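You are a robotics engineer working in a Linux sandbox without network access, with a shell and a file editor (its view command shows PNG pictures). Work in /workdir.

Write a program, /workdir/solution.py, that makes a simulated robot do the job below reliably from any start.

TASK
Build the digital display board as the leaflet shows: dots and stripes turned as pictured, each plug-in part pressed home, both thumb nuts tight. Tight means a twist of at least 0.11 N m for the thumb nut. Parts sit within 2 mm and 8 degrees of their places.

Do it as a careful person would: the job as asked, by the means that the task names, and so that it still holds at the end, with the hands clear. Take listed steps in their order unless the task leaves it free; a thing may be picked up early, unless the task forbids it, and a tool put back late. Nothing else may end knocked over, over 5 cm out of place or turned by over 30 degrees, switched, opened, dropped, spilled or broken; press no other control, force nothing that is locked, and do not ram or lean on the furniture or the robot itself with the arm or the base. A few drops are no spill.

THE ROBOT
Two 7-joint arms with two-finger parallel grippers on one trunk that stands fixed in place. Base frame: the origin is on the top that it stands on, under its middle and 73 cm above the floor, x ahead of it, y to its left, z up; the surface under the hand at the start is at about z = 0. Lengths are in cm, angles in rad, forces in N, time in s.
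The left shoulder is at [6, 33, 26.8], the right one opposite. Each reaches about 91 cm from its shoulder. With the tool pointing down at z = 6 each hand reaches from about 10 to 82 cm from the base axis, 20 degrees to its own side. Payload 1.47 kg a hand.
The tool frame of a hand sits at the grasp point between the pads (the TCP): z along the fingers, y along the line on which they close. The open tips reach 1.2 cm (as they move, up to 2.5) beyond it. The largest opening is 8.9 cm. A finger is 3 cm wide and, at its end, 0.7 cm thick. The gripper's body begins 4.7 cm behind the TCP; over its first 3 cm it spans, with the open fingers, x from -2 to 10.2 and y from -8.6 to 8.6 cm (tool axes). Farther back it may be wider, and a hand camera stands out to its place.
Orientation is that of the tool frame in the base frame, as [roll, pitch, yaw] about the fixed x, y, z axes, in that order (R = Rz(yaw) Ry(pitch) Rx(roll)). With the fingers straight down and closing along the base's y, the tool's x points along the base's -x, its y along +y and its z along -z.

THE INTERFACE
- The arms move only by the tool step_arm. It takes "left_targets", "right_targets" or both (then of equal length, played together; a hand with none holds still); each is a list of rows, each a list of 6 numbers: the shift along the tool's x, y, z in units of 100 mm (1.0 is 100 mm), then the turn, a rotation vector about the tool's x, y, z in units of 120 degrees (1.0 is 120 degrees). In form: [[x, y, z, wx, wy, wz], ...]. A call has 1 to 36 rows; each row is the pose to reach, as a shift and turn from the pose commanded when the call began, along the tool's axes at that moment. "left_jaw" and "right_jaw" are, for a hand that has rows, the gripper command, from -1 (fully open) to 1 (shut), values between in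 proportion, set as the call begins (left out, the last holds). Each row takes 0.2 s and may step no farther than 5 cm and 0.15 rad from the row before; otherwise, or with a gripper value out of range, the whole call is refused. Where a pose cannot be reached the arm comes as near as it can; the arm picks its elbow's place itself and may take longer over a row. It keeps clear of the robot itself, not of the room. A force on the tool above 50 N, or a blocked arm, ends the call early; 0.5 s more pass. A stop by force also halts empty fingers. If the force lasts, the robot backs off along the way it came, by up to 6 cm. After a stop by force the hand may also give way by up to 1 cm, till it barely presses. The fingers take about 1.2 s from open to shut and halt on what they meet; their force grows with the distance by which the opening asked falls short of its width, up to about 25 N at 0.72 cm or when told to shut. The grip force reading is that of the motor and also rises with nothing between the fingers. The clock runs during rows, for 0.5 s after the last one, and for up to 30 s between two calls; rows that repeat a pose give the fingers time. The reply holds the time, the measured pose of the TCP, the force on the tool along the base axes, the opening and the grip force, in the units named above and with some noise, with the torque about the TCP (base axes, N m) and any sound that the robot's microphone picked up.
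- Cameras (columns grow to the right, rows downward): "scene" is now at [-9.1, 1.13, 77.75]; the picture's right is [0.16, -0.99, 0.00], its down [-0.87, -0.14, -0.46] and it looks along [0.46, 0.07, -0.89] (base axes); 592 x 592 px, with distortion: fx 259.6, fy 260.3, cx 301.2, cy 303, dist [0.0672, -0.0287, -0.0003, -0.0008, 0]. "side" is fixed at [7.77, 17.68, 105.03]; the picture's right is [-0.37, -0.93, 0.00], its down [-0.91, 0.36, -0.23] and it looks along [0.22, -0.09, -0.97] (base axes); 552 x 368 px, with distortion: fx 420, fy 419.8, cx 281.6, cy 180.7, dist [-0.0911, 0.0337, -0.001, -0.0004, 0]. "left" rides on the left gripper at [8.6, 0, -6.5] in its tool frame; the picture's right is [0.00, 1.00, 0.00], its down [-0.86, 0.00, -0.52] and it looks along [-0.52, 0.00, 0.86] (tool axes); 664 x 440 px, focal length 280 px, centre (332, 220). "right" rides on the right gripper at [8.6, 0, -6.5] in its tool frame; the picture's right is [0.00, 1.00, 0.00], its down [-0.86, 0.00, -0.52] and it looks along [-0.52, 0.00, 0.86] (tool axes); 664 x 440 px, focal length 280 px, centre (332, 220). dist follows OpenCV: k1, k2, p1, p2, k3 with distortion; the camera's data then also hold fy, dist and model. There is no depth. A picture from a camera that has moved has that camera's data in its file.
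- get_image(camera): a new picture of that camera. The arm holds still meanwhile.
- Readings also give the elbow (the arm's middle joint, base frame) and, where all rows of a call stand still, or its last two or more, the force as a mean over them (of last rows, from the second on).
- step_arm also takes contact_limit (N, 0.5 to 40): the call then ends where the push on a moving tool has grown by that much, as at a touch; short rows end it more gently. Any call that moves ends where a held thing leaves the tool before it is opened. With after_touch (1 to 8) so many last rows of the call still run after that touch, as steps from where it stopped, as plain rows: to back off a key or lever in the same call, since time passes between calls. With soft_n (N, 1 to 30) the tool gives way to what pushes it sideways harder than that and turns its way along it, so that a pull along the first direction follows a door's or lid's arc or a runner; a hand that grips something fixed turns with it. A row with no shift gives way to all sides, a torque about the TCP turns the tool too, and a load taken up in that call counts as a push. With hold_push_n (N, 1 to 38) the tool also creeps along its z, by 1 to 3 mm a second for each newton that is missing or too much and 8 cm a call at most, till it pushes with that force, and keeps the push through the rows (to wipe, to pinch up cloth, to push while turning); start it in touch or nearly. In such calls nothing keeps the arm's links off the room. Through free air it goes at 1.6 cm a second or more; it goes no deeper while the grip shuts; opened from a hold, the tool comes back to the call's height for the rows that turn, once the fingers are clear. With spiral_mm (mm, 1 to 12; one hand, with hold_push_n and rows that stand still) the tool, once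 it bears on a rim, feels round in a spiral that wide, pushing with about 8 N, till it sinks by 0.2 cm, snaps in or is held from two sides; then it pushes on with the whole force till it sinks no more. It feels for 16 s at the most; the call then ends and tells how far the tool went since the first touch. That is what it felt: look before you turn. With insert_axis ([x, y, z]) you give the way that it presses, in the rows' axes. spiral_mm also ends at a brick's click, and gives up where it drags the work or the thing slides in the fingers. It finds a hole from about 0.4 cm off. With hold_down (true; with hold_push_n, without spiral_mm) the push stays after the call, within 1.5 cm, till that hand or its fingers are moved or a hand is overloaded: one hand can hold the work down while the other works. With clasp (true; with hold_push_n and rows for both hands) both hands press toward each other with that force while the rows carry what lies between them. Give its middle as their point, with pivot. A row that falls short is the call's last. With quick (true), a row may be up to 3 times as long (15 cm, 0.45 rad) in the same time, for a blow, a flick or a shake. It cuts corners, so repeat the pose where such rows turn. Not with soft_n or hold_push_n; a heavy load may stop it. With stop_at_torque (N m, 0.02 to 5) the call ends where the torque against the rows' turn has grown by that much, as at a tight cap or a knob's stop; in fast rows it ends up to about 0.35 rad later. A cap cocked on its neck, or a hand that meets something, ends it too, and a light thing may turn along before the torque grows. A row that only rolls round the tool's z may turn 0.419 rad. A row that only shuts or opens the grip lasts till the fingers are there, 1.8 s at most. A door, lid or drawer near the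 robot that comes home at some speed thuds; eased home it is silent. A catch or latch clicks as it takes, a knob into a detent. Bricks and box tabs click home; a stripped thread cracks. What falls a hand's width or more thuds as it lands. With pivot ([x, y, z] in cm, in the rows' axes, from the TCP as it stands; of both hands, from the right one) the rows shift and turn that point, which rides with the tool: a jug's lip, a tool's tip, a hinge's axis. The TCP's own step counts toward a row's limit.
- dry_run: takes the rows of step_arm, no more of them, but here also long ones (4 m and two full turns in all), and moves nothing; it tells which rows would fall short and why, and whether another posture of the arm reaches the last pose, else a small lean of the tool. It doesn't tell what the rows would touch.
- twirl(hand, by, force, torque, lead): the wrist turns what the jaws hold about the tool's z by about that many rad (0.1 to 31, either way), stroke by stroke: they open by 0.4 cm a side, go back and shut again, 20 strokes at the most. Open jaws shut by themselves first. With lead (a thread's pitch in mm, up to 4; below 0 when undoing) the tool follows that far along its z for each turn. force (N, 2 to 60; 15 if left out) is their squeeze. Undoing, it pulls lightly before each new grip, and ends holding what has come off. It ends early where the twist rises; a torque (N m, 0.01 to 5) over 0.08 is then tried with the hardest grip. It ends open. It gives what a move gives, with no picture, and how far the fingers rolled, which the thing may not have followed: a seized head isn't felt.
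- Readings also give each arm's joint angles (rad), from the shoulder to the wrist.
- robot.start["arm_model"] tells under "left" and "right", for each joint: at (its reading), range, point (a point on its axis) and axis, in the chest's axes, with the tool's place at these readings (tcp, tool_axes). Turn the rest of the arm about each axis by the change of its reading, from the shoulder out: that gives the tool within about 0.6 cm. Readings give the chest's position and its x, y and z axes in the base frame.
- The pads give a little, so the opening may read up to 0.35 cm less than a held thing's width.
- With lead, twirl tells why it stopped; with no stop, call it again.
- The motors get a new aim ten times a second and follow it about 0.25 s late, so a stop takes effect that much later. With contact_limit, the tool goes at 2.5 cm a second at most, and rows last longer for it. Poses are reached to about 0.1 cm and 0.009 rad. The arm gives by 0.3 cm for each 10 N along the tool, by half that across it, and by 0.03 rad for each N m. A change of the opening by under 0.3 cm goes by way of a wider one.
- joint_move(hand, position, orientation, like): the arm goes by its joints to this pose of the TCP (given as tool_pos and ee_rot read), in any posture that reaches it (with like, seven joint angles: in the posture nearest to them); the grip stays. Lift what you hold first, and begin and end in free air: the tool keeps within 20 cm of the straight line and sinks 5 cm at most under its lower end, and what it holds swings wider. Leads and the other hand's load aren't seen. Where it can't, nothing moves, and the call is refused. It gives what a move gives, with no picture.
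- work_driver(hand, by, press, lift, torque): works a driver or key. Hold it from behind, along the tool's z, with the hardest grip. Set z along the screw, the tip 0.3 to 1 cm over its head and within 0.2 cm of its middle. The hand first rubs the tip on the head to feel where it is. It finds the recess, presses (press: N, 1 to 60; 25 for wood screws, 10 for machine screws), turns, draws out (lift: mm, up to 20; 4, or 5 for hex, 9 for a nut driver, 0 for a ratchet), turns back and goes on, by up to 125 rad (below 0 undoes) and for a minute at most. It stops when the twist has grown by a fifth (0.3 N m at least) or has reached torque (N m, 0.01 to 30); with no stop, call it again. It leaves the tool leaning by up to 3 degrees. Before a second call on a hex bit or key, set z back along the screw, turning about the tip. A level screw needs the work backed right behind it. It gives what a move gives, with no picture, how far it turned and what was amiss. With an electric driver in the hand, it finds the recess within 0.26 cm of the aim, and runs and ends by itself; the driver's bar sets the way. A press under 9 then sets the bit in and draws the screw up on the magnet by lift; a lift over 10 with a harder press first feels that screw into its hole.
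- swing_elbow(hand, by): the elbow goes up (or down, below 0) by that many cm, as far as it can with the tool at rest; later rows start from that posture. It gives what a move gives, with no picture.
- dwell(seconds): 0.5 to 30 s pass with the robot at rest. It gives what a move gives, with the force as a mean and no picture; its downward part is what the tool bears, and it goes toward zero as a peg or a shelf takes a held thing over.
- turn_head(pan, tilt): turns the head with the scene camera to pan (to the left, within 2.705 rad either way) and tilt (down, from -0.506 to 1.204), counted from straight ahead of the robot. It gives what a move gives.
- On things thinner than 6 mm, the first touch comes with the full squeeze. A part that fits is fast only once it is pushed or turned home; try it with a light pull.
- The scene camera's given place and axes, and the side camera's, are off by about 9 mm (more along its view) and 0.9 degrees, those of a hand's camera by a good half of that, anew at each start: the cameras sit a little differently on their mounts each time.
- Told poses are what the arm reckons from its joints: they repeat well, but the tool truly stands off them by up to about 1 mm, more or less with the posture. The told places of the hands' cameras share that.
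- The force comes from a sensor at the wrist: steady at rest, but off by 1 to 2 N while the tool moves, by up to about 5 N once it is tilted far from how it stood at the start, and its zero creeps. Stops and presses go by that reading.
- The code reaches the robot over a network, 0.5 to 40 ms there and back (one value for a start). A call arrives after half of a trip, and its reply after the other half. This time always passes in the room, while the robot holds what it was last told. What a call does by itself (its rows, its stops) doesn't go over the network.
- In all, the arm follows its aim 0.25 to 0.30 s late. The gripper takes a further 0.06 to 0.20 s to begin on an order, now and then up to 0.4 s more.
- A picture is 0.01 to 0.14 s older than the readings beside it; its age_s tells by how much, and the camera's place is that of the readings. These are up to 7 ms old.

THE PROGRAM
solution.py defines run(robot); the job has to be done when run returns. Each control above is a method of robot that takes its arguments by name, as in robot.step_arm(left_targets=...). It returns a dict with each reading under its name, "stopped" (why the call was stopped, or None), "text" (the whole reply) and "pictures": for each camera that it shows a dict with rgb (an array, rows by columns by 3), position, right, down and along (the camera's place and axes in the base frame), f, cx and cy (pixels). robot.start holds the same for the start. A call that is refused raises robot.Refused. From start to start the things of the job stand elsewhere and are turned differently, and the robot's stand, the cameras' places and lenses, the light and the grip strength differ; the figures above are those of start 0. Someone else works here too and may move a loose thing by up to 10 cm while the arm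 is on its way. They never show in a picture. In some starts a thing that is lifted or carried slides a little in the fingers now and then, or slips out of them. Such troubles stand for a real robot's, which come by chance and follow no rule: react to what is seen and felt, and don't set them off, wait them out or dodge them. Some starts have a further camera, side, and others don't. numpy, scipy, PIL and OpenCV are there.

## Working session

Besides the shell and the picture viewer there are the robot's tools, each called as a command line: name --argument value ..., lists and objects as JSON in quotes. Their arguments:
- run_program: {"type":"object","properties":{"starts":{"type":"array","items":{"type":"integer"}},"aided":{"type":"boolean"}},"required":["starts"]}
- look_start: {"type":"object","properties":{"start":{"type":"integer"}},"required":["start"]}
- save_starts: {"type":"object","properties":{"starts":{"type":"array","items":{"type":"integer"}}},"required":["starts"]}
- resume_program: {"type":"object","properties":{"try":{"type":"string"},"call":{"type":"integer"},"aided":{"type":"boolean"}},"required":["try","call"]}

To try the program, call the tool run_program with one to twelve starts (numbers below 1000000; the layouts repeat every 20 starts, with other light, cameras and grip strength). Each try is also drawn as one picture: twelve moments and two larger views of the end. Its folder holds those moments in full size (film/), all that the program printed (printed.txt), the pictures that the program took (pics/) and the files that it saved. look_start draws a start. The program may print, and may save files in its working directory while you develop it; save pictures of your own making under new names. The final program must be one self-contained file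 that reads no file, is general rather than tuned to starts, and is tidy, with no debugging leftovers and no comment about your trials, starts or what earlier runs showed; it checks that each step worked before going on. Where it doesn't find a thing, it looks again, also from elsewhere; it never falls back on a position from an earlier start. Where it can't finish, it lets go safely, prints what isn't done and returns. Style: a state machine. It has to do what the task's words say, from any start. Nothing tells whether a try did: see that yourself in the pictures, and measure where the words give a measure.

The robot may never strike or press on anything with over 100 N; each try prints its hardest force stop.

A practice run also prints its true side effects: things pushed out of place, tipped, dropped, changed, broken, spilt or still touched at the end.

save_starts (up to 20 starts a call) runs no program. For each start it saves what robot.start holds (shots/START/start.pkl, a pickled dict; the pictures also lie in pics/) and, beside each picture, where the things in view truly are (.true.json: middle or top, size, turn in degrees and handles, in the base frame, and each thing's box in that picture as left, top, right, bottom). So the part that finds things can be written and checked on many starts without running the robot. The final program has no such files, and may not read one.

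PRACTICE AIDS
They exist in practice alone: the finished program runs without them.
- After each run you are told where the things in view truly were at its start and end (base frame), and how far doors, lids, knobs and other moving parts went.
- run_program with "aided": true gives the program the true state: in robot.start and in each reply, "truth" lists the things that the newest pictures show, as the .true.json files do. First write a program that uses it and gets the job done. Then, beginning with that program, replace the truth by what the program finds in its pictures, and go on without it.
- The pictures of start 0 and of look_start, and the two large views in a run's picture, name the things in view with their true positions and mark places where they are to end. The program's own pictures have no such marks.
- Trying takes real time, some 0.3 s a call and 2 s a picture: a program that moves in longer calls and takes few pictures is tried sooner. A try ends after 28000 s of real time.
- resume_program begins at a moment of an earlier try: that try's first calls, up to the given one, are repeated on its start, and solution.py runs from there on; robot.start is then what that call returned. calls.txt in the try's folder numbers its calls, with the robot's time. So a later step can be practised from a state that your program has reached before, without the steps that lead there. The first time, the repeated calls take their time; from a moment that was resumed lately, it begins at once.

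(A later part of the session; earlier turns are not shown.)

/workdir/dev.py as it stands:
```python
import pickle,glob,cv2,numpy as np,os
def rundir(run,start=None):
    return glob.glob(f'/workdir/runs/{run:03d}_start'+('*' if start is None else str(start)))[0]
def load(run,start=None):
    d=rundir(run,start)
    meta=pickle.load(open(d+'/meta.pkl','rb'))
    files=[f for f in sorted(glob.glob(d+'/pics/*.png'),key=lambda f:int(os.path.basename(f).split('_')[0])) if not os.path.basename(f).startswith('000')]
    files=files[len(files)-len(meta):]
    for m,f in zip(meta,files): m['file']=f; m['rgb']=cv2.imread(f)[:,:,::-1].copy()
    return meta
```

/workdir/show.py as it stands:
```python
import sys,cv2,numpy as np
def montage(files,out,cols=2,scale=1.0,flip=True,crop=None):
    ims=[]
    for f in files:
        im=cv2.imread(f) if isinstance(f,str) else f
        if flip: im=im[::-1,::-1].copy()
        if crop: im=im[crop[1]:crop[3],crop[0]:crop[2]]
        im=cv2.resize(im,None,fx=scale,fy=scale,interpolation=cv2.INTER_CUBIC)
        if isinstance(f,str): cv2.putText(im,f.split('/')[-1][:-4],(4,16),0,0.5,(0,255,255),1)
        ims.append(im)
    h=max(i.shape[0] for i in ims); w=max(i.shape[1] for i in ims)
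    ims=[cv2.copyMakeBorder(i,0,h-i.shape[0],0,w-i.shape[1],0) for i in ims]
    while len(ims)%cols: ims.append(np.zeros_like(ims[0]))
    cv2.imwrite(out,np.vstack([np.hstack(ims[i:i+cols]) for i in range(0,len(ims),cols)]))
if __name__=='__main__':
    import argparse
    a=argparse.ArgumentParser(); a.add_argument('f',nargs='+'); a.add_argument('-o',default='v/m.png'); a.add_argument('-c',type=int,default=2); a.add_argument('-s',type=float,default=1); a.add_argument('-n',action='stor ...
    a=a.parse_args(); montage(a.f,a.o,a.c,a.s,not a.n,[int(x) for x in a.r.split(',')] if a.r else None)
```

View /workdir/start0/pics/000_side.png

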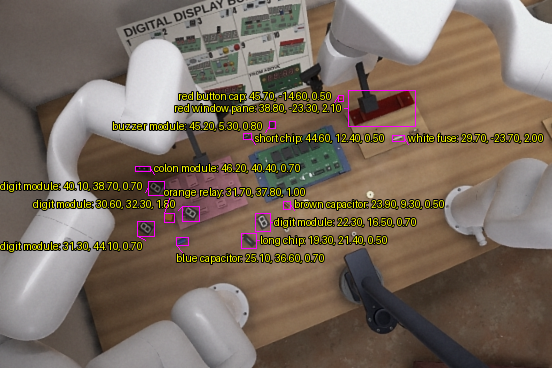

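```bash
cd /workdir && cat exp/e5.py exp/e6.py exp/t_parts.py exp/t_plan.py; ls runs; ls runs/012*/ ; ls v | head -80
```

```text
TB=pose([33.07,2.28,0],rot(Z,-90))
def tool(p,side,lean,w,below,corner=0):
    """pad point on p; fingertips `below` past it"""
    Rm=downward(side,lean); return pose(np.array(p)-Rm@[corner,0,tip(w)-below],Rm)
def move(name,P,S,Gs,w,above=0.9,forces=(10,16),pre=None):
    G=min(Gs,key=lambda G:R.reach_cost(P@G,S@G)); say(name,'cost',R.reach_cost(P@G,S@G))
    R.travel(shifted(P@G,2*Z),then=[P@G],width=w+1.0); pic(R,name+' above'); R.glide(P@G,rest=1,step=1)
    R.follow([P@G],width=0,rest=2); R.glide(shifted(P@G,3*Z),rest=1)
    T=S@G; R.travel(shifted(T,(above+0.7)*Z),then=[T]); R.glide(shifted(T,above*Z),rest=1); pic(R,name+' hover'); truth(name)
    say('target',T[:3,3].round(2))
    for dz in np.arange(above-0.2,-0.65,-0.2):
        R.glide(shifted(T,dz*Z),rest=1)
        if R.force[2]>14: break
    pic(R,name+' in'); truth(name)
    R.glide(shifted(R.aim,0.3*Z),rest=1)
    R.stay(3,width=w+0.7); R.glide(shifted(R.aim,2.5*Z),rest=1); pic(R,name+' left'); truth(name)
def both(z,w,side=0,lean=0,corner=0,below=0): return [tool([0,0,z],side+s,lean,w,below,corner) for s in (0,180)]
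def run(robot):
    setup(robot); L.travel(pose([30,39,24],downward(10)))
    move('short chip',pose([44.675,12.44,0],rot(Z,85.5)),TB@pose([-0.4,-1.2,1.65]),both(0.62,1.0),1.0)
    move('buzzer',pose([45.3,5.31,0],rot(Z,-37)),TB@pose([-3.4,-4.3,1.65]),both(0.8,1.6),1.6)
    move('fuse',pose([29.75,-23.72,2.0],rot(Z,-90)),TB@pose([0.1,-4.3,2.42]),both(0,0.6,0,40,-1.5+0.35,0.33),0.6)
    move('coin',pose([29.85,-28.62,2.0],rot(Z,-90)),TB@pose([3.5,-4.3,2.6]),both(0.3,0.3),0.3,above=1.3)
    move('red button',pose([45.8,-14.63,0],rot(Z,-135)),TB@pose([6.1,-4.3,2.1]),both(0.35,1.3),1.3)
    move('spacer',pose([18.35,11.72,0]),TB@pose([-7.9,3.3,1.6]),both(1.1,1.1,90),1.1,above=3.3)
    move('spacer',pose([11.2,-3.2,0],rot(Z,90)),TB@pose([7.9,3.3,1.6]),both(1.1,1.1,90),1.1,above=3.3)
    move('pane',pose([38.8,-23.3,2.0],rot(Z,-90)),TB@pose([0,3.3,3.3]),both(-0.1,4.2),4.2,above=1.7)
    for P,u in ((pose([18.93,-11.19,0]),7.9),(pose([22.8,4.7,0],rot(Z,-90)),-7.9)):
        S=TB@pose([u,3.3,4.2]); G=min(both(0.12,1.8),key=lambda G:R.reach_cost(P@G,S@G))
        R.travel(shifted(P@G,2*Z),then=[P@G],width=2.8); pic(R,'nut above'); R.glide(P@G,rest=1,step=1)
        R.follow([P@G],width=0,rest=2); R.glide(shifted(P@G,3*Z),rest=1)
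        T=S@G; R.travel(shifted(T,1.4*Z),then=[T]); R.glide(shifted(T,0.7*Z),rest=1); pic(R,'nut hover')
        for dz in np.arange(0.55,-0.65,-0.15):
            R.glide(shifted(T,dz*Z),rest=1)
            if R.force[2]>3: break
        pic(R,'nut on'); truth('nut')
        for k in range(3):
            r=rig.call('twirl',hand='right',by=31,lead=0.7,torque=0.16); R.aim=R.pose; pic(R,'nut twirled'); truth('nut')
            if r['stopped']: break
        R.stay(3,width=2.8); R.glide(shifted(R.aim,3*Z),rest=1)
    R.travel(pose([30,2,12],downward(180,10))); pic(R,'end')
TB=pose([33.07,2.28,0],rot(Z,-90))
def tool(p,side,lean,w,below,corner=0):
    """pad point on p; fingertips `below` past it"""
    Rm=downward(side,lean); return pose(np.array(p)-Rm@[corner,0,tip(w)-below],Rm)
def move(*a,**k):
    try: _move(*a,**k)
    except Trouble as e: say('TROUBLE',e); R.stay(2,width=3)
def _move(name,P,S,Gs,w,above=0.9,forces=(10,16),pre=None):
    G=min(Gs,key=lambda G:R.reach_cost(P@G,S@G)); say(name,'cost',R.reach_cost(P@G,S@G))
    R.travel(shifted(P@G,2*Z),then=[P@G],width=w+1.0); pic(R,name+' above'); R.glide(P@G,rest=1,step=1)
    R.follow([P@G],width=0,rest=2); R.glide(shifted(P@G,3*Z),rest=1)
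    T=S@G; R.travel(shifted(T,(above+0.7)*Z),then=[T]); R.glide(shifted(T,above*Z),rest=1); pic(R,name+' hover'); truth(name)
    say('target',T[:3,3].round(2))
    for dz in np.arange(above-0.2,-0.65,-0.2):
        R.glide(shifted(T,dz*Z),rest=1)
        if R.force[2]>14: break
    pic(R,name+' in'); truth(name)
    R.glide(shifted(R.aim,0.3*Z),rest=1)
    R.stay(3,width=w+0.7); R.glide(shifted(R.aim,2.5*Z),rest=1); pic(R,name+' left'); truth(name)
def both(z,w,side=0,lean=0,corner=0,below=0): return [tool([0,0,z],side+s,lean,w,below,corner) for s in (0,180)]
def run(robot):
    setup(robot); print([(t['name'],t['centre']) for t in robot.start['truth']])
    move('coin',pose([29.85,-28.62,2.0],rot(Z,-90)),TB@pose([3.5,-4.3,2.6]),both(0.3,0.3),0.3,above=1.3)
from data import *
import sys
NAME={'digit module':'digit','colon module':'colon','orange relay':'relay','buzzer module':'buzzer','white fuse':'fuse','coin cell':'cell','white spacer':'spacer','red window pane':'pane'}
def short(n): return NAME.get(n) or ('nut' if 'nut' in n else 'red cap' if 'red' in n else 'yellow cap' if 'yellow' in n else n)
FIX={'leaflet':LEAFLET,'board':BOARD,'foam':FOAM,'rack':RACK}
def dump(tb,f): pickle.dump(({n:tb.fixtures[sh] for n,sh in FIX.items() if sh in tb.fixtures},[(p.kind.name,p.pose,p.leaning,p.score,p.match,p.share) for p in tb.loose]),open(f,'wb'))
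def undump(f):
    fx,ps=pickle.load(open(f,'rb')); tb=Table(fx['board']); tb.fixtures={FIX[n]:T for n,T in fx.items()}; tb.loose=[Part(KINDS[p[0]],*p[1:]) for p in ps]; return tb
if __name__=='__main__':
  for s in map(int,sys.argv[1:]):
    rig,st,V,B=calibrated(s); t=time.time(); tb=Table(B); tb.find_fixtures(V); tb.find_at_home(V); tb.find_parts(V,plan_round(B[:3,3],30,48)); tb.missing() and tb.find_parts(V,plan_round(B[:3,3],30,48),0.5); P=tb.loose; dump(tb,f'exp/table{s}.pkl')
    TT=all_truth(V); line=[]; used=set()
    for x in TT:
        c=np.array(x['centre']); d=[np.linalg.norm(apply(p.pose,p.kind.shape.centre)-c) for p in P]; i=int(np.argmin(d)); p=P[i]; n=short(x['name'])
        if d[i]>1.5: line.append(f'MISS {n} {c}'); continue
        used.add(i); tilt=angle_between(p.pose[:3,2],Z); bad=p.kind.name!=n or d[i]>.35
        if n not in('fuse','cell','spacer','nut'):
            bad|=abs(tilt-x['tilt'])>12 or (x['tilt']<60 and n not in('buzzer','red cap','yellow cap') and abs(wrap(heading(p.pose[:3,0])-x['yaw'],360/p.kind.spins))>12)
        if bad: line.append(f"{n}->{p.kind.name} d={d[i]:.1f} t={x['tilt']}/{tilt:.0f} y={x['yaw']}/{heading(p.pose[:3,0]):.0f} m={p.match:.1f} s={p.share:.2f} {p.leaning:d}")
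    small=('nut','red cap','yellow cap')
    print(s,round(time.time()-t),'s',f'min b{min(P[i].belief for i in used):.1f}','|',' | '.join(line),' extra:',' | '.join(f'{p.kind.name} {p.middle[0]:.0f},{p.middle[1]:.0f} m{p.match:.1f} s{p.share:.2f}' for i,p in enumerate(P) if i not in used and not (p.kind.name in small and p.belief>1)),[int(sum(p.kind.name==n and p.belief>1 for p in P)) for n in small],flush=True)
from t_parts import *
def leans(T): R=T[:3,:3]; return f'{np.degrees(np.arctan2(R[2,0],-R[2,2])):.0f}/{np.degrees(np.arcsin(R[2,1])):.0f}'
def setup(s):
    st=pickle.load(open(rundir(RUN[s],s)+'/start.pkl','rb')); rig=FakeRig(st); tb=undump(f'exp/table{s}.pkl')
    rig.room=room_shape(tb.board[:3,3],[tb.fixtures[LEAFLET]]); rig.relief=tb.relief(); return rig,tb
if __name__=='__main__':
  for s in map(int,sys.argv[1:]):
    rig,tb=setup(s); line=[]; t0=time.time(); costs=[]
    for seat in SEATS:
        C=[p for p in tb.loose if p.kind is seat.kind]
        if not C: line.append(f'NO {seat.label}'); continue
        part=max(C,key=lambda p:(p.pose[2,2]>.99,p.belief))
        for k in range(4):
            t=time.time(); m=Planner(rig,tb,part).next_move(seat,list(rig.arms.values()),FAIR_COST+3*k); dt=time.time()-t; direct=m and m.seats
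            if m is None: line.append(f'FAIL {seat.label} {part.middle.round(0)} {dt:.0f}s'); break
            rig.busy=m.arm
            if m.cost>(8 if direct else 14) or dt>8: line.append(f"{seat.label}{'' if direct else ' STAGE'} {m.cost:.1f} {leans(m.start@m.hold)}>{leans(m.goal@m.hold)} {dt:.0f}s")
            if direct: costs.append(m.cost); break
            part.pose,part.leaning=m.goal,False
        tb.loose.remove(part); tb.seated[seat]=seat.place; rig.relief=tb.relief()
    print(s,f'{time.time()-t0:.0f}s',' | '.join(line),flush=True)
002_start0
003_start0
004_start0
005_start0
006_start0
007_start0
008_start0
009_start0
010_start0
011_start0
012_start0
013_start20
013_start40
013_start60
014_start0
014_start13
015_start1
015_start2
015_start3
015_start4
015_start5
015_start6
015_start7
015_start8
015_start9
016_start10
016_start11
016_start12
016_start14
016_start15
016_start16
016_start17
016_start18
016_start19
017_start0
calls.txt
film
film.png
meta.pkl
pics
printed.txt
solution.py
all_scene.png
m.png
m2.png
p0.png
p1.png
p10.png
p11.png
p12.png
p13.png
p14.png
p15.png
p16.png
p17.png
p18.png
p19.png
p2.png
p3.png
p4.png
p5.png
p6.png
p7.png
p8.png
p9.png
r0.png
```

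```bash
cd /workdir && cut -c1-260 runs/012_start0/printed.txt | head -150
```

```text
   #1 5.1 step_ l 22  p=[31.61, 36.43, 24.35] F=[-0.2, -0.1, -0.1] w=8.88 g=0.0  
   #2 6.9 step_ l 6  p=[29.99, 38.97, 23.97] F=[-0.1, -0.1, 0.2] w=8.88 g=0.1  
>> coin cost 0.7212385464401886
   #3 13.5 step_ r 22 {'right_jaw': 0.71} p=[33.39, -19.93, 18.99] F=[-0.1, 0.2, -0.1] w=1.27 g=0.1  
   #4 17.5 step_ r 17 {'right_jaw': 0.71} p=[29.83, -28.65, 6.77] F=[0.3, 0.1, -0.2] w=1.27 g=0.0  
   #5 pic 0 right coin above
   #6 19.0 step_ r 4  p=[29.83, -28.62, 4.71] F=[-0.1, 0.2, -0.2] w=1.27 g=0.2  
   #7 20.8 step_ r 3 {'right_jaw': 1.0} p=[29.83, -28.62, 4.71] F=[0.1, 0.3, -0.1] w=0.32 g=21.8  
   #8 21.8 step_ r 2  p=[29.79, -28.66, 7.77] F=[0.2, 0.1, -0.2] w=0.0 g=12.2  
   #9 22.7 step_ r 2  p=[29.75, -28.66, 7.97] F=[-0.1, 0.4, -0.2] w=0.0 g=20.8 stopped in row 2 (right hand): the held thing left the tool; the commanded pose is now the measured one 
>> TROUBLE the right arm did not get through: stopped in row 2 (right hand): the held thing left the tool; the commanded pose is now the measured one
   #10 24.3 step_ r 2 {'right_jaw': 0.33} p=[29.71, -28.66, 7.84] F=[0.3, 0.5, -0.1] w=3.0 g=0.2  
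>> red button cost 0.9604396270956397
   #11 25.4 step_ r 2  p=[29.69, -28.64, 11.45] F=[0.7, 0.4, -0.3] w=3.0 g=0.0  
   #12 27.7 joint r 0  p=[45.87, -14.61, 11.49] F=[-0.1, 0.3, -0.1] w=3.0 g=0.1  
   #13 28.9 step_ r 3 {'right_jaw': 0.48} p=[45.8, -14.61, 4.85] F=[0.0, 0.4, 0.5] w=2.28 g=0.0  
   #14 pic 1 right red button above
   #15 30.4 step_ r 4  p=[45.79, -14.62, 2.83] F=[-0.2, 0.6, -0.4] w=2.28 g=0.0  
   #16 32.0 step_ r 3 {'right_jaw': 1.0} p=[45.79, -14.62, 2.84] F=[0.2, 0.5, -0.1] w=1.27 g=24.5  
   #17 33.0 step_ r 2  p=[45.82, -14.61, 5.83] F=[0.0, 0.3, -0.8] w=1.27 g=25.3  
   #18 35.8 step_ r 11  p=[28.76, -3.79, 6.55] F=[0.3, 0.3, -0.3] w=1.27 g=24.8  
   #19 36.8 step_ r 2  p=[28.74, -3.8, 5.8] F=[0.1, 0.4, -0.4] w=1.27 g=24.7  
   #20 pic 2 right red button hover
      truth red button cap [28.7, -3.9, 3.5] 177.0 0 [3.0, 4.0]
>> target [28.77 -3.82  4.91]
   #21 37.8 step_ r 2  p=[28.72, -3.82, 5.61] F=[0.4, 0.6, -0.3] w=1.27 g=24.6  
   #22 38.8 step_ r 2  p=[28.72, -3.81, 5.39] F=[-0.1, 0.4, -0.2] w=1.27 g=25.1  
   #23 39.8 step_ r 2  p=[28.73, -3.78, 5.15] F=[-0.2, -0.1, 0.0] w=1.27 g=24.2  
   #24 40.8 step_ r 2  p=[28.72, -3.77, 5.07] F=[0.0, 0.0, -0.3] w=1.27 g=24.7  
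   #25 41.8 step_ r 2  p=[28.76, -3.75, 4.96] F=[-0.7, -0.6, 2.3] w=1.27 g=24.9  
   #26 42.8 step_ r 2  p=[28.79, -3.76, 4.95] F=[-2.1, -1.0, 6.6] w=1.27 g=25.1  
   #27 43.8 step_ r 2  p=[28.8, -3.75, 4.84] F=[-3.3, -3.5, 10.8] w=1.27 g=24.9  heard: snap
   #28 pic 3 right red button in
      truth red button cap [28.7, -3.8, 2.5] 177.0 0 [2.0, 3.0]
   #29 44.8 step_ r 2  p=[28.79, -3.75, 4.84] F=[-0.9, -1.0, 2.6] w=1.27 g=25.0  
   #30 46.2 step_ r 3 {'right_jaw': 0.55} p=[28.76, -3.75, 4.76] F=[-0.1, 0.2, -0.4] w=1.99 g=0.0  
   #31 47.2 step_ r 2  p=[28.73, -3.81, 7.23] F=[-0.1, -0.1, -0.5] w=1.99 g=0.1  
   #32 pic 4 right red button left
      truth red button cap [28.7, -3.8, 2.5] 177.0 0 [2.0, 3.0]
>> spacer cost 0.15257193560975607
   #33 52.8 step_ r 24 {'right_jaw': 0.53} p=[19.18, 10.45, 11.51] F=[-0.1, 0.1, -0.3] w=1.99 g=0.0  
   #34 54.4 step_ r 5 {'right_jaw': 0.53} p=[18.36, 11.74, 5.61] F=[-0.2, 0.0, 0.0] w=1.99 g=0.1  
   #35 pic 5 right spacer above
   #36 55.9 step_ r 4  p=[18.31, 11.73, 3.56] F=[-0.2, 0.1, -0.2] w=1.99 g=0.2  
   #37 57.7 step_ r 3 {'right_jaw': 1.0} p=[18.3, 11.74, 3.56] F=[-0.6, 0.0, -0.1] w=1.08 g=25.0  
   #38 58.7 step_ r 2  p=[18.33, 11.7, 6.52] F=[-0.3, 0.2, 0.1] w=1.08 g=25.2  
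   #39 62.5 step_ r 16  p=[36.37, 10.17, 9.15] F=[-0.5, 0.1, -0.3] w=1.08 g=24.9  
   #40 63.5 step_ r 2  p=[36.41, 10.22, 8.45] F=[-0.4, 0.2, 0.2] w=1.08 g=24.7  
   #41 pic 6 right spacer hover
      truth white spacer [36.3, 10.2, 5.8] -124.0 1 [4.9, 6.6]
>> target [36.37 10.18  5.16]
   #42 64.5 step_ r 2  p=[36.39, 10.2, 8.24] F=[-0.4, 0.0, 0.0] w=1.08 g=24.6  
   #43 65.5 step_ r 2  p=[36.39, 10.22, 8.02] F=[-0.2, 0.1, -0.2] w=1.08 g=24.8  
   #44 66.5 step_ r 2  p=[36.39, 10.2, 7.83] F=[-0.2, 0.2, -0.1] w=1.08 g=24.8  
   #45 67.5 step_ r 2  p=[36.36, 10.21, 7.61] F=[-0.3, 0.2, -0.5] w=1.08 g=25.0  
   #46 68.5 step_ r 2  p=[36.36, 10.19, 7.52] F=[0.0, 0.2, -0.2] w=1.08 g=25.5  
   #47 69.5 step_ r 2  p=[36.39, 10.21, 7.28] F=[0.1, 0.2, -0.1] w=1.08 g=24.6  
   #48 70.5 step_ r 2  p=[36.37, 10.19, 7.05] F=[0.0, 0.2, -0.3] w=1.08 g=24.9  
   #49 71.5 step_ r 2  p=[36.37, 10.2, 6.84] F=[-0.2, 0.3, -0.1] w=1.08 g=24.6  
   #50 72.5 step_ r 2  p=[36.37, 10.2, 6.63] F=[0.1, 0.2, -0.2] w=1.08 g=24.6  
   #51 73.5 step_ r 2  p=[36.37, 10.17, 6.44] F=[0.0, 0.7, 0.0] w=1.08 g=25.4  
   #52 74.5 step_ r 2  p=[36.36, 10.19, 6.22] F=[-0.1, 0.1, 0.1] w=1.08 g=25.4  
   #53 75.5 step_ r 2  p=[36.36, 10.2, 6.02] F=[-0.1, -0.2, -0.3] w=1.08 g=25.0  
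   #54 76.4 step_ r 2  p=[36.38, 10.17, 5.9] F=[-0.2, 0.2, -0.1] w=1.08 g=25.0  
   #55 77.4 step_ r 2  p=[36.36, 10.17, 5.66] F=[-0.5, 0.5, -0.1] w=1.08 g=24.5  
   #56 78.4 step_ r 2  p=[36.33, 10.15, 5.44] F=[0.1, 0.2, -0.3] w=1.08 g=24.6  
   #57 79.4 step_ r 2  p=[36.36, 10.18, 5.23] F=[-0.2, 0.4, -0.6] w=1.08 g=25.0  
   #58 80.4 step_ r 2  p=[36.35, 10.2, 5.1] F=[-0.7, 0.0, 1.7] w=1.08 g=24.7  
   #59 81.4 step_ r 2  p=[36.37, 10.22, 5.1] F=[-1.0, -1.1, 3.8] w=1.08 g=24.7  
   #60 82.4 step_ r 2  p=[36.41, 10.26, 5.11] F=[-1.9, -2.2, 7.2] w=1.08 g=24.5  
   #61 pic 7 right spacer in
      truth white spacer [36.4, 10.3, 2.4] -123.0 0 [1.6, 3.3]
   #62 83.4 step_ r 2  p=[36.4, 10.25, 5.11] F=[-0.4, -0.4, 2.3] w=1.08 g=24.4  
   #63 84.8 step_ r 3 {'right_jaw': 0.6} p=[36.38, 10.2, 4.93] F=[0.0, 0.2, -0.4] w=1.8 g=0.0  
   #64 85.8 step_ r 2  p=[36.34, 10.21, 7.48] F=[-0.4, 0.4, -0.6] w=1.8 g=0.0  
   #65 pic 8 right spacer left
      truth white spacer [36.4, 10.2, 2.4] -124.0 0 [1.6, 3.3]
>> spacer cost inf
>> TROUBLE the right arm can't reach [11.2 -3.2  5.6]
   #66 87.3 step_ r 2 {'right_jaw': 0.33} p=[36.33, 10.21, 7.46] F=[-0.6, 0.4, -0.4] w=3.0 g=0.0  
>> pane cost 0.005589536454157575
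   #67 91.5 step_ r 17 {'right_jaw': -0.17} p=[38.8, -23.32, 6.19] F=[0.4, 0.0, -0.2] w=5.21 g=0.1  
   #68 pic 9 right pane above
   #69 92.9 step_ r 4  p=[38.76, -23.36, 4.24] F=[0.1, 0.3, -0.6] w=5.21 g=0.1  
   #70 94.7 step_ r 3 {'right_jaw': 1.0} p=[38.77, -23.36, 4.26] F=[0.0, 0.0, -0.2] w=4.2 g=24.0  
   #71 95.7 step_ r 2  p=[38.75, -23.34, 7.24] F=[-0.1, 0.3, -0.8] w=4.2 g=24.6  
   #72 99.1 step_ r 13  p=[36.3, 2.3, 7.93] F=[0.0, 0.5, -0.4] w=4.2 g=24.1  
   #73 100.1 step_ r 2  p=[36.38, 2.29, 7.23] F=[-0.1, 0.1, -0.4] w=4.2 g=24.4  
   #74 pic 10 right pane hover
      truth red window pane [36.3, 2.3, 5.1] -90.0 0 [5.0, 5.2]
>> target [36.37  2.28  5.54]
   #75 101.1 step_ r 2  p=[36.38, 2.31, 7.02] F=[0.0, 0.3, -0.7] w=4.2 g=24.3  
   #76 102.1 step_ r 2  p=[36.39, 2.31, 6.79] F=[-0.3, 0.5, -0.4] w=4.2 g=23.7  
   #77 103.1 step_ r 2  p=[36.38, 2.3, 6.69] F=[0.0, 0.1, -0.3] w=4.2 g=24.3  
   #78 104.1 step_ r 2  p=[36.39, 2.3, 6.45] F=[0.0, 0.2, -0.3] w=4.2 g=24.3  
   #79 105.1 step_ r 2  p=[36.38, 2.29, 6.22] F=[-0.2, 0.6, -0.2] w=4.2 g=24.1  
   #80 106.1 step_ r 2  p=[36.37, 2.28, 6.0] F=[-0.1, 0.2, -0.7] w=4.2 g=24.3  
   #81 107.1 step_ r 2  p=[36.37, 2.29, 5.79] F=[-0.2, 0.7, -0.4] w=4.2 g=24.3  
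   #82 108.1 step_ r 2  p=[36.37, 2.29, 5.66] F=[-0.1, 0.4, -0.6] w=4.2 g=24.1  
   #83 109.1 step_ r 2  p=[36.37, 2.29, 5.49] F=[-0.7, 0.1, 0.7] w=4.2 g=24.3  
   #84 110.1 step_ r 2  p=[36.39, 2.29, 5.44] F=[-0.5, -1.4, 3.3] w=4.2 g=24.8  
   #85 111.0 step_ r 2  p=[36.44, 2.29, 5.34] F=[-2.2, -3.1, 6.4] w=4.2 g=24.3  
   #86 pic 11 right pane in
      truth red window pane [36.4, 2.4, 3.2] -90.0 1 [2.9, 3.5]
   #87 112.1 step_ r 2  p=[36.37, 2.29, 5.41] F=[-0.1, 0.3, 1.5] w=4.2 g=24.6  
   #88 113.5 step_ r 3 {'right_jaw': -0.1} p=[36.38, 2.28, 5.34] F=[-0.5, 0.8, -0.5] w=4.92 g=0.0  
   #89 114.5 step_ r 2  p=[36.34, 2.23, 7.87] F=[-0.6, 0.4, -0.5] w=4.92 g=0.1  
   #90 pic 12 right pane left
      truth red window pane [36.4, 2.3, 2.8] -90.0 5 [2.0, 3.6]
   #91 118.7 step_ r 17 {'right_jaw': 0.37} p=[18.89, -11.22, 4.61] F=[-0.2, 0.5, -0.5] w=2.81 g=0.0  
   #92 pic 13 right nut above
   #93 119.9 step_ r 3  p=[18.88, -11.2, 2.6] F=[-0.4, 0.7, -0.4] w=2.81 g=0.1  
   #94 121.7 step_ r 3 {'right_jaw': 1.0} p=[18.88, -11.21, 2.59] F=[0.0, 0.4, -0.7] w=1.76 g=25.0  
   #95 122.7 step_ r 2  p=[18.93, -11.17, 5.58] F=[-0.1, 0.0, -0.5] w=1.76 g=24.6  
   #96 126.5 step_ r 16  p=[36.36, -5.59, 8.21] F=[-0.8, 0.2, -0.5] w=1.76 g=25.1  
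   #97 127.5 step_ r 2  p=[36.31, -5.61, 7.49] F=[-0.5, 0.5, -0.4] w=1.76 g=25.0  
   #98 pic 14 right nut hover
   #99 128.6 step_ r 2  p=[36.34, -5.61, 7.37] F=[0.0, 0.2, -0.3] w=1.76 g=24.9  
   #100 129.6 step_ r 2  p=[36.37, -5.59, 7.16] F=[-0.4, 0.5, -0.4] w=1.76 g=24.8  
   #101 130.6 step_ r 2  p=[36.35, -5.6, 7.04] F=[0.1, 0.6, -0.6] w=1.76 g=24.6  
   #102 131.6 step_ r 2  p=[36.35, -5.61, 6.93] F=[-0.4, 0.7, -0.5] w=1.76 g=24.8  
   #103 132.6 step_ r 2  p=[36.36, -5.6, 6.7] F=[-0.5, 0.4, -0.6] w=1.76 g=24.8  
   #104 133.5 step_ r 2  p=[36.36, -5.6, 6.59] F=[0.3, 0.2, -0.4] w=1.76 g=24.8  
   #105 134.5 step_ r 2  p=[36.36, -5.62, 6.49] F=[-0.2, 0.0, 0.0] w=1.76 g=25.1  
   #106 135.5 step_ r 2  p=[36.36, -5.62, 6.49] F=[-1.9, -1.3, 4.9] w=1.76 g=24.5  
   #107 pic 15 right nut on
      truth thumb nut [22.8, 4.7, 0.4] -9.0 0 [0.0, 0.8]
   #108 195.4 twirl r 0 {'by': 31, 'lead': 0.7, 'torque': 0.16} p=[36.43, -5.65, 6.12] F=[0.1, 0.6, -0.2] w=2.68 g=0.1  fingers rolled: 16.057 | strokes: 6
   #109 pic 16 right nut twirled
      truth thumb nut [22.8, 4.7, 0.4] -9.0 0 [0.0, 0.8]
   #110 255.6 twirl r 0 {'by': 31, 'lead': 0.7, 'torque': 0.16} p=[36.35, -5.67, 5.88] F=[0.1, -0.2, -0.7] w=2.56 g=0.2  fingers rolled: 15.708 | strokes: 6
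   #111 pic 17 right nut twirled
      truth thumb nut [22.8, 4.7, 0.4] -9.0 0 [0.0, 0.8]
   #112 291.0 twirl r 0 {'by': 31, 'lead': 0.7, 'torque': 0.16} p=[36.37, -5.67, 5.64] F=[-0.2, -0.1, -0.6] w=2.56 g=0.1 the twist at the wrist rose to the torque asked for fingers rolled: 5.498 | strokes: 4 | stopped: the twist at the wrist rose to the torque
   #113 pic 18 right nut twirled
      truth thumb nut [22.8, 4.7, 0.4] -9.0 0 [0.0, 0.8]
   #114 292.8 step_ r 3 {'right_jaw': 0.37} p=[36.37, -5.67, 5.63] F=[-0.2, -0.3, -0.8] w=2.76 g=0.1  
   #115 293.8 step_ r 2  p=[36.38, -5.68, 8.65] F=[-0.3, 0.2, -1.0] w=2.76 g=0.1  
   #116 299.2 step_ r 23 {'right_jaw': 0.37} p=[22.76, 4.76, 4.61] F=[-0.1, -0.2, -0.9] w=2.76 g=0.1  
   #117 pic 19 right nut above
   #118 300.4 step_ r 3  p=[22.77, 4.72, 2.67] F=[-0.1, -0.3, -0.4] w=2.81 g=0.0  
   #119 302.0 step_ r 3 {'right_jaw': 1.0} p=[22.77, 4.72, 2.67] F=[0.1, -0.5, -0.3] w=1.76 g=25.1  
   #120 303.0 step_ r 2  p=[22.77, 4.78, 5.65] F=[-0.2, 0.4, -0.9] w=1.76 g=25.1  
   #121 305.4 step_ r 9  p=[36.45, 10.19, 8.21] F=[-0.3, -0.1, -0.5] w=1.76 g=25.3  
   #122 306.4 step_ r 2  p=[36.32, 10.19, 7.51] F=[-0.1, 0.2, -0.8] w=1.76 g=24.9  
   #123 pic 20 right nut hover
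   #124 307.5 step_ r 2  p=[36.34, 10.18, 7.41] F=[-0.1, 0.0, -0.8] w=1.76 g=24.8  
   #125 308.5 step_ r 2  p=[36.35, 10.2, 7.27] F=[0.0, -0.2, -0.9] w=1.76 g=25.0  
   #126 309.4 step_ r 2  p=[36.37, 10.21, 7.05] F=[0.0, 0.0, -0.6] w=1.76 g=24.7  
   #127 310.4 step_ r 2  p=[36.36, 10.22, 6.94] F=[0.1, -0.3, -0.8] w=1.76 g=24.9  
```

```bash
cd /workdir && cut -c1-250 runs/014_start0/log.txt | head -90; ./py -c "
import pickle
st=pickle.load(open('runs/014_start0/start.pkl','rb'))
print([k for k in st]); print(st['text'][:1500])"
```

```text
   #1 6.5 step_ r 23 {'right_jaw': 1.0} p=[29.99, -42.01, 26.01] F=[0.0, 0.2, -0.2] w=0.0 g=19.6  
   #2 9.4 step_ l 11 {'left_jaw': -1.0} p=[33.03, 2.52, 10.51] F=[-0.2, 0.2, 0.1] w=8.88 g=0.1  
   #3 10.6 step_ l 3  p=[33.04, 2.51, 10.53] F=[-0.3, 0.1, -0.1] w=8.88 g=0.0  
   #4 pic 0 left calib
   #5 14.3 step_ l 15 {'left_jaw': -1.0} p=[33.0, 2.54, 10.5] F=[-0.2, 0.1, 0.2] w=8.88 g=0.0  
   #6 15.5 step_ l 3  p=[33.0, 2.55, 10.5] F=[-0.1, 0.1, 0.0] w=8.88 g=0.2  
   #7 pic 1 left calib
   #8 19.2 step_ l 15 {'left_jaw': -1.0} p=[33.0, 2.55, 10.5] F=[-0.1, 0.0, 0.1] w=8.88 g=0.1  
   #9 20.4 step_ l 3  p=[33.0, 2.54, 10.51] F=[-0.1, 0.0, 0.1] w=8.88 g=0.0  
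   #10 pic 2 left calib
   #11 24.1 step_ l 15 {'left_jaw': 1.0} p=[32.98, 2.51, 10.52] F=[0.0, 0.1, 0.1] w=0.0 g=16.6  
   #12 25.3 step_ l 3  p=[32.99, 2.5, 10.54] F=[0.1, -0.1, 0.0] w=0.0 g=16.1  
   #13 pic 3 left calib
   #14 27.9 step_ l 9 {'left_jaw': 1.0} p=[41.5, 5.16, 12.56] F=[-0.4, -0.2, 0.1] w=0.0 g=17.0  
   #15 pic 4 left survey
   #16 30.2 step_ l 8 {'left_jaw': 1.0} p=[41.44, 20.12, 12.55] F=[-0.1, -0.2, 0.0] w=0.0 g=16.0  
   #17 pic 5 left survey
   #18 32.5 step_ l 8 {'left_jaw': 1.0} p=[41.45, 35.12, 12.51] F=[-0.2, 0.0, -0.1] w=0.0 g=16.4  
   #19 pic 6 left survey
   #20 35.5 step_ l 11 {'left_jaw': 1.0} p=[24.47, 35.1, 12.52] F=[-0.2, -0.1, -0.1] w=0.0 g=16.2  
   #21 pic 7 left survey
   #22 37.3 joint l 0  p=[24.51, 20.1, 12.58] F=[0.0, 0.1, 0.2] w=0.0 g=16.4  
   #23 38.3 step_ l 2 {'left_jaw': 1.0} p=[24.51, 20.14, 12.58] F=[-0.2, 0.0, 0.1] w=0.0 g=16.5  
   #24 pic 8 left survey
   #25 40.6 step_ l 8 {'left_jaw': 1.0} p=[21.98, 4.49, 12.6] F=[-0.2, 0.1, 0.0] w=0.0 g=16.0  
   #26 pic 9 left survey
   #27 44.5 joint l 0  p=[29.95, 39.05, 25.98] F=[-0.2, -0.1, -0.1] w=0.0 g=16.3  
   #28 45.5 step_ l 2 {'left_jaw': 1.0} p=[29.96, 39.03, 25.97] F=[-0.1, 0.1, -0.1] w=0.0 g=16.1  
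   #29 50.7 step_ r 23 {'right_jaw': -1.0} p=[32.91, 2.46, 10.49] F=[-0.4, 0.4, -0.1] w=8.88 g=0.2  
   #30 51.9 step_ r 3  p=[32.92, 2.45, 10.52] F=[-0.3, -0.1, -0.4] w=8.88 g=0.0  
   #31 pic 10 right calib
   #32 55.6 step_ r 15 {'right_jaw': -1.0} p=[33.01, 2.5, 10.53] F=[-0.6, 0.2, -0.4] w=8.88 g=0.0  
   #33 56.8 step_ r 3  p=[33.01, 2.5, 10.55] F=[-0.5, 0.0, -0.5] w=8.88 g=0.0  
   #34 pic 11 right calib
   #35 60.6 step_ r 15 {'right_jaw': -1.0} p=[32.92, 2.49, 10.53] F=[-0.1, 0.1, 0.0] w=8.88 g=0.1  
   #36 61.8 step_ r 3  p=[32.93, 2.49, 10.55] F=[-0.4, -0.2, -0.3] w=8.88 g=0.1  
   #37 pic 12 right calib
   #38 65.5 step_ r 15 {'right_jaw': 1.0} p=[33.0, 2.44, 10.5] F=[-0.1, 0.0, -0.1] w=0.0 g=20.9  
   #39 66.7 step_ r 3  p=[33.0, 2.44, 10.51] F=[0.0, 0.3, 0.0] w=0.0 g=20.2  
   #40 pic 13 right calib
   #41 69.2 step_ r 9 {'right_jaw': 1.0} p=[41.52, -0.19, 12.6] F=[-0.7, -0.5, -0.5] w=0.0 g=20.3  
   #42 pic 14 right survey
   #43 71.6 step_ r 8 {'right_jaw': 1.0} p=[41.5, -15.17, 12.56] F=[-0.5, -0.1, -0.7] w=0.0 g=20.9  
   #44 pic 15 right survey
   #45 73.9 step_ r 8 {'right_jaw': 1.0} p=[41.5, -30.23, 12.6] F=[-0.2, -0.4, -0.4] w=0.0 g=19.9  
   #46 pic 16 right survey
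   #47 76.9 step_ r 11 {'right_jaw': 1.0} p=[24.47, -30.2, 12.59] F=[-0.1, -0.5, -1.3] w=0.0 g=20.2  
   #48 pic 17 right survey
   #49 79.3 step_ r 8 {'right_jaw': 1.0} p=[21.89, -14.49, 12.6] F=[-0.3, -0.8, -1.1] w=0.0 g=19.9  
   #50 pic 18 right survey
   #51 81.7 step_ r 8 {'right_jaw': 1.0} p=[21.94, 0.51, 12.6] F=[0.0, -0.6, -0.8] w=0.0 g=20.4  
   #52 pic 19 right survey
   #53 85.7 joint r 0  p=[30.01, -42.02, 25.96] F=[-0.3, 0.7, -0.5] w=0.0 g=20.7  
   #54 86.7 step_ r 2 {'right_jaw': 1.0} p=[30.04, -42.0, 25.97] F=[-0.4, 0.5, -0.5] w=0.0 g=20.4  
['stopped', 'text', 't', 'left_tool_pos', 'left_ee_rot', 'left_ft_force', 'left_ft_torque', 'left_opening', 'left_gripper_force', 'left_joint angles', 'left_elbow', 'right_tool_pos', 'right_ee_rot', 'right_ft_force', 'right_ft_torque', 'right_opening', 'right_gripper_force', 'right_joint angles', 'right_elbow', 'chest position', 'chest axes', 'head pan, tilt', 'truth', 'pictures', 'arm_model']
t: 0.0
left_tool_pos: [40.18, 22.9, 26.47]
left_ee_rot: [3.138, 0.0, 3.138]
left_ft_force: [0.0, 0.0, 0.0]
left_ft_torque: [0.0, 0.0, 0.0]
left_opening: 8.88
left_gripper_force: 0.0
left_joint angles: [1.309, -0.644, -0.819, 2.306, -0.469, 1.339, -2.424]
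left_elbow: [5.89, 48.22, 52.39]
right_tool_pos: [38.63, -6.87, 30.21]
right_ee_rot: [3.14, 0.0, -3.142]
right_ft_force: [0.0, 0.0, 0.0]
right_ft_torque: [0.0, 0.0, 0.0]
right_opening: 8.88
right_gripper_force: 0.0
right_joint angles: [0.691, -0.208, -0.014, 2.047, -0.002, 1.3, -2.464]
right_elbow: [5.39, -33.59, 56.58]
chest position: [0.0, 0.01, 26.78]
chest axes: [[1.0, 0.0, 0.0], [0.0, 1.0, 0.0], [0.0, 0.0, 1.0]]
head pan, tilt: [0.161, 1.087]
```

```bash
cd /workdir && cat exp/e8.py; ls runs/017_start0/pics runs/011_start0/pics | head -50; grep -n "twirl" runs/010_start0/printed.txt runs/011_start0/printed.txt | cut -c1-330; grep -n "buzzer" runs/01[01]_start0/printed.txt | cut -c1-150
```

```text
def run(robot):
    cv2.setNumThreads(1)
    rb=Logged(robot); rig=Rig(rb); L,R=rig.arms['left'],rig.arms['right']
    b=np.array([33,2,0.]); rig.room=room_shape(b,[pose([b[0]+14,y,0]) for y in (-42,0,42)]); rig.relief=BARE
    R.travel(pose([28,-42,26],downward(0)),width=8.89)
    for side,lean,d in ((0,-15,30),(50,-15,28),(-50,-15,28),(80,0,26),(-80,0,26)):
        try: L.travel(looking([0,0,12],d,side,lean,8),width=8.89); L.look()
        except Trouble as e: print(e)
runs/011_start0/pics:
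088_left.json
088_left.png
089_right.json
089_right.png

runs/017_start0/pics:
000_left.json
000_left.png
000_right.json
000_right.png
000_scene.json
000_scene.png
000_side.json
000_side.png
007_left.json
007_left.png
009_left.json
009_left.png
012_left.json
012_left.png
runs/010_start0/printed.txt:29:>> buzzer cost 0.8864809536598323
runs/010_start0/printed.txt:32:   #26 pic 4 right buzzer above
runs/010_start0/printed.txt:38:   #32 pic 5 right buzzer hover
runs/010_start0/printed.txt:39:      truth buzzer module [28.7, 5.7, 3.3] -90.0 0 [2.5, 4.0]
runs/010_start0/printed.txt:48:   #40 pic 6 right buzzer in
runs/010_start0/printed.txt:49:      truth buzzer module [28.7, 5.8, 2.4] -90.0 0 [1.6, 3.2]
runs/010_start0/printed.txt:53:   #44 pic 7 right buzzer left
runs/010_start0/printed.txt:54:      truth buzzer module [28.7, 5.7, 2.4] -90.0 0 [1.6, 3.2]
```

```bash
cd /workdir && ls runs/010_start0/pics | head -40 | tr '\n' ' '; ./py -c "
from dev import *
from show import montage
M=load(10)
print([(i,m['tag']) for i,m in enumerate(M)])
ims=[(255*(m['rgb'][:,:,::-1]/255)**.7).astype('u1') for m in M[:8]]
montage([ims[i] for i in (0,1,3,4,5,7)],'v/m.png',3,1.3,True,(132,60,532,360))"
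```

```text
000_left.json 000_left.png 000_right.json 000_right.png 000_scene.json 000_scene.png 000_side.json 000_side.png 006_right.json 006_right.png 014_right.json 014_right.png 023_right.json 023_right.png 028_right.json 028_right.png 032_right.json 032_right.png 039_right.json 039_right.png 049_right.json 049_right.png 054_right.json 054_right.png 058_right.json 058_right.png 068_right.json 068_right.png 077_right.json 077_right.png 081_right.json 081_right.png 084_right.json 084_right.png [(0, 'short chip above'), (1, 'short chip hover'), (2, 'short chip in'), (3, 'short chip left'), (4, 'buzzer above'), (5, 'buzzer hover'), (6, 'buzzer in'), (7, 'buzzer left'), (8, 'fuse above'), (9, 'fuse hover'), (10, 'fuse in'), (11, 'fuse left'), (12, 'coin above')]
```

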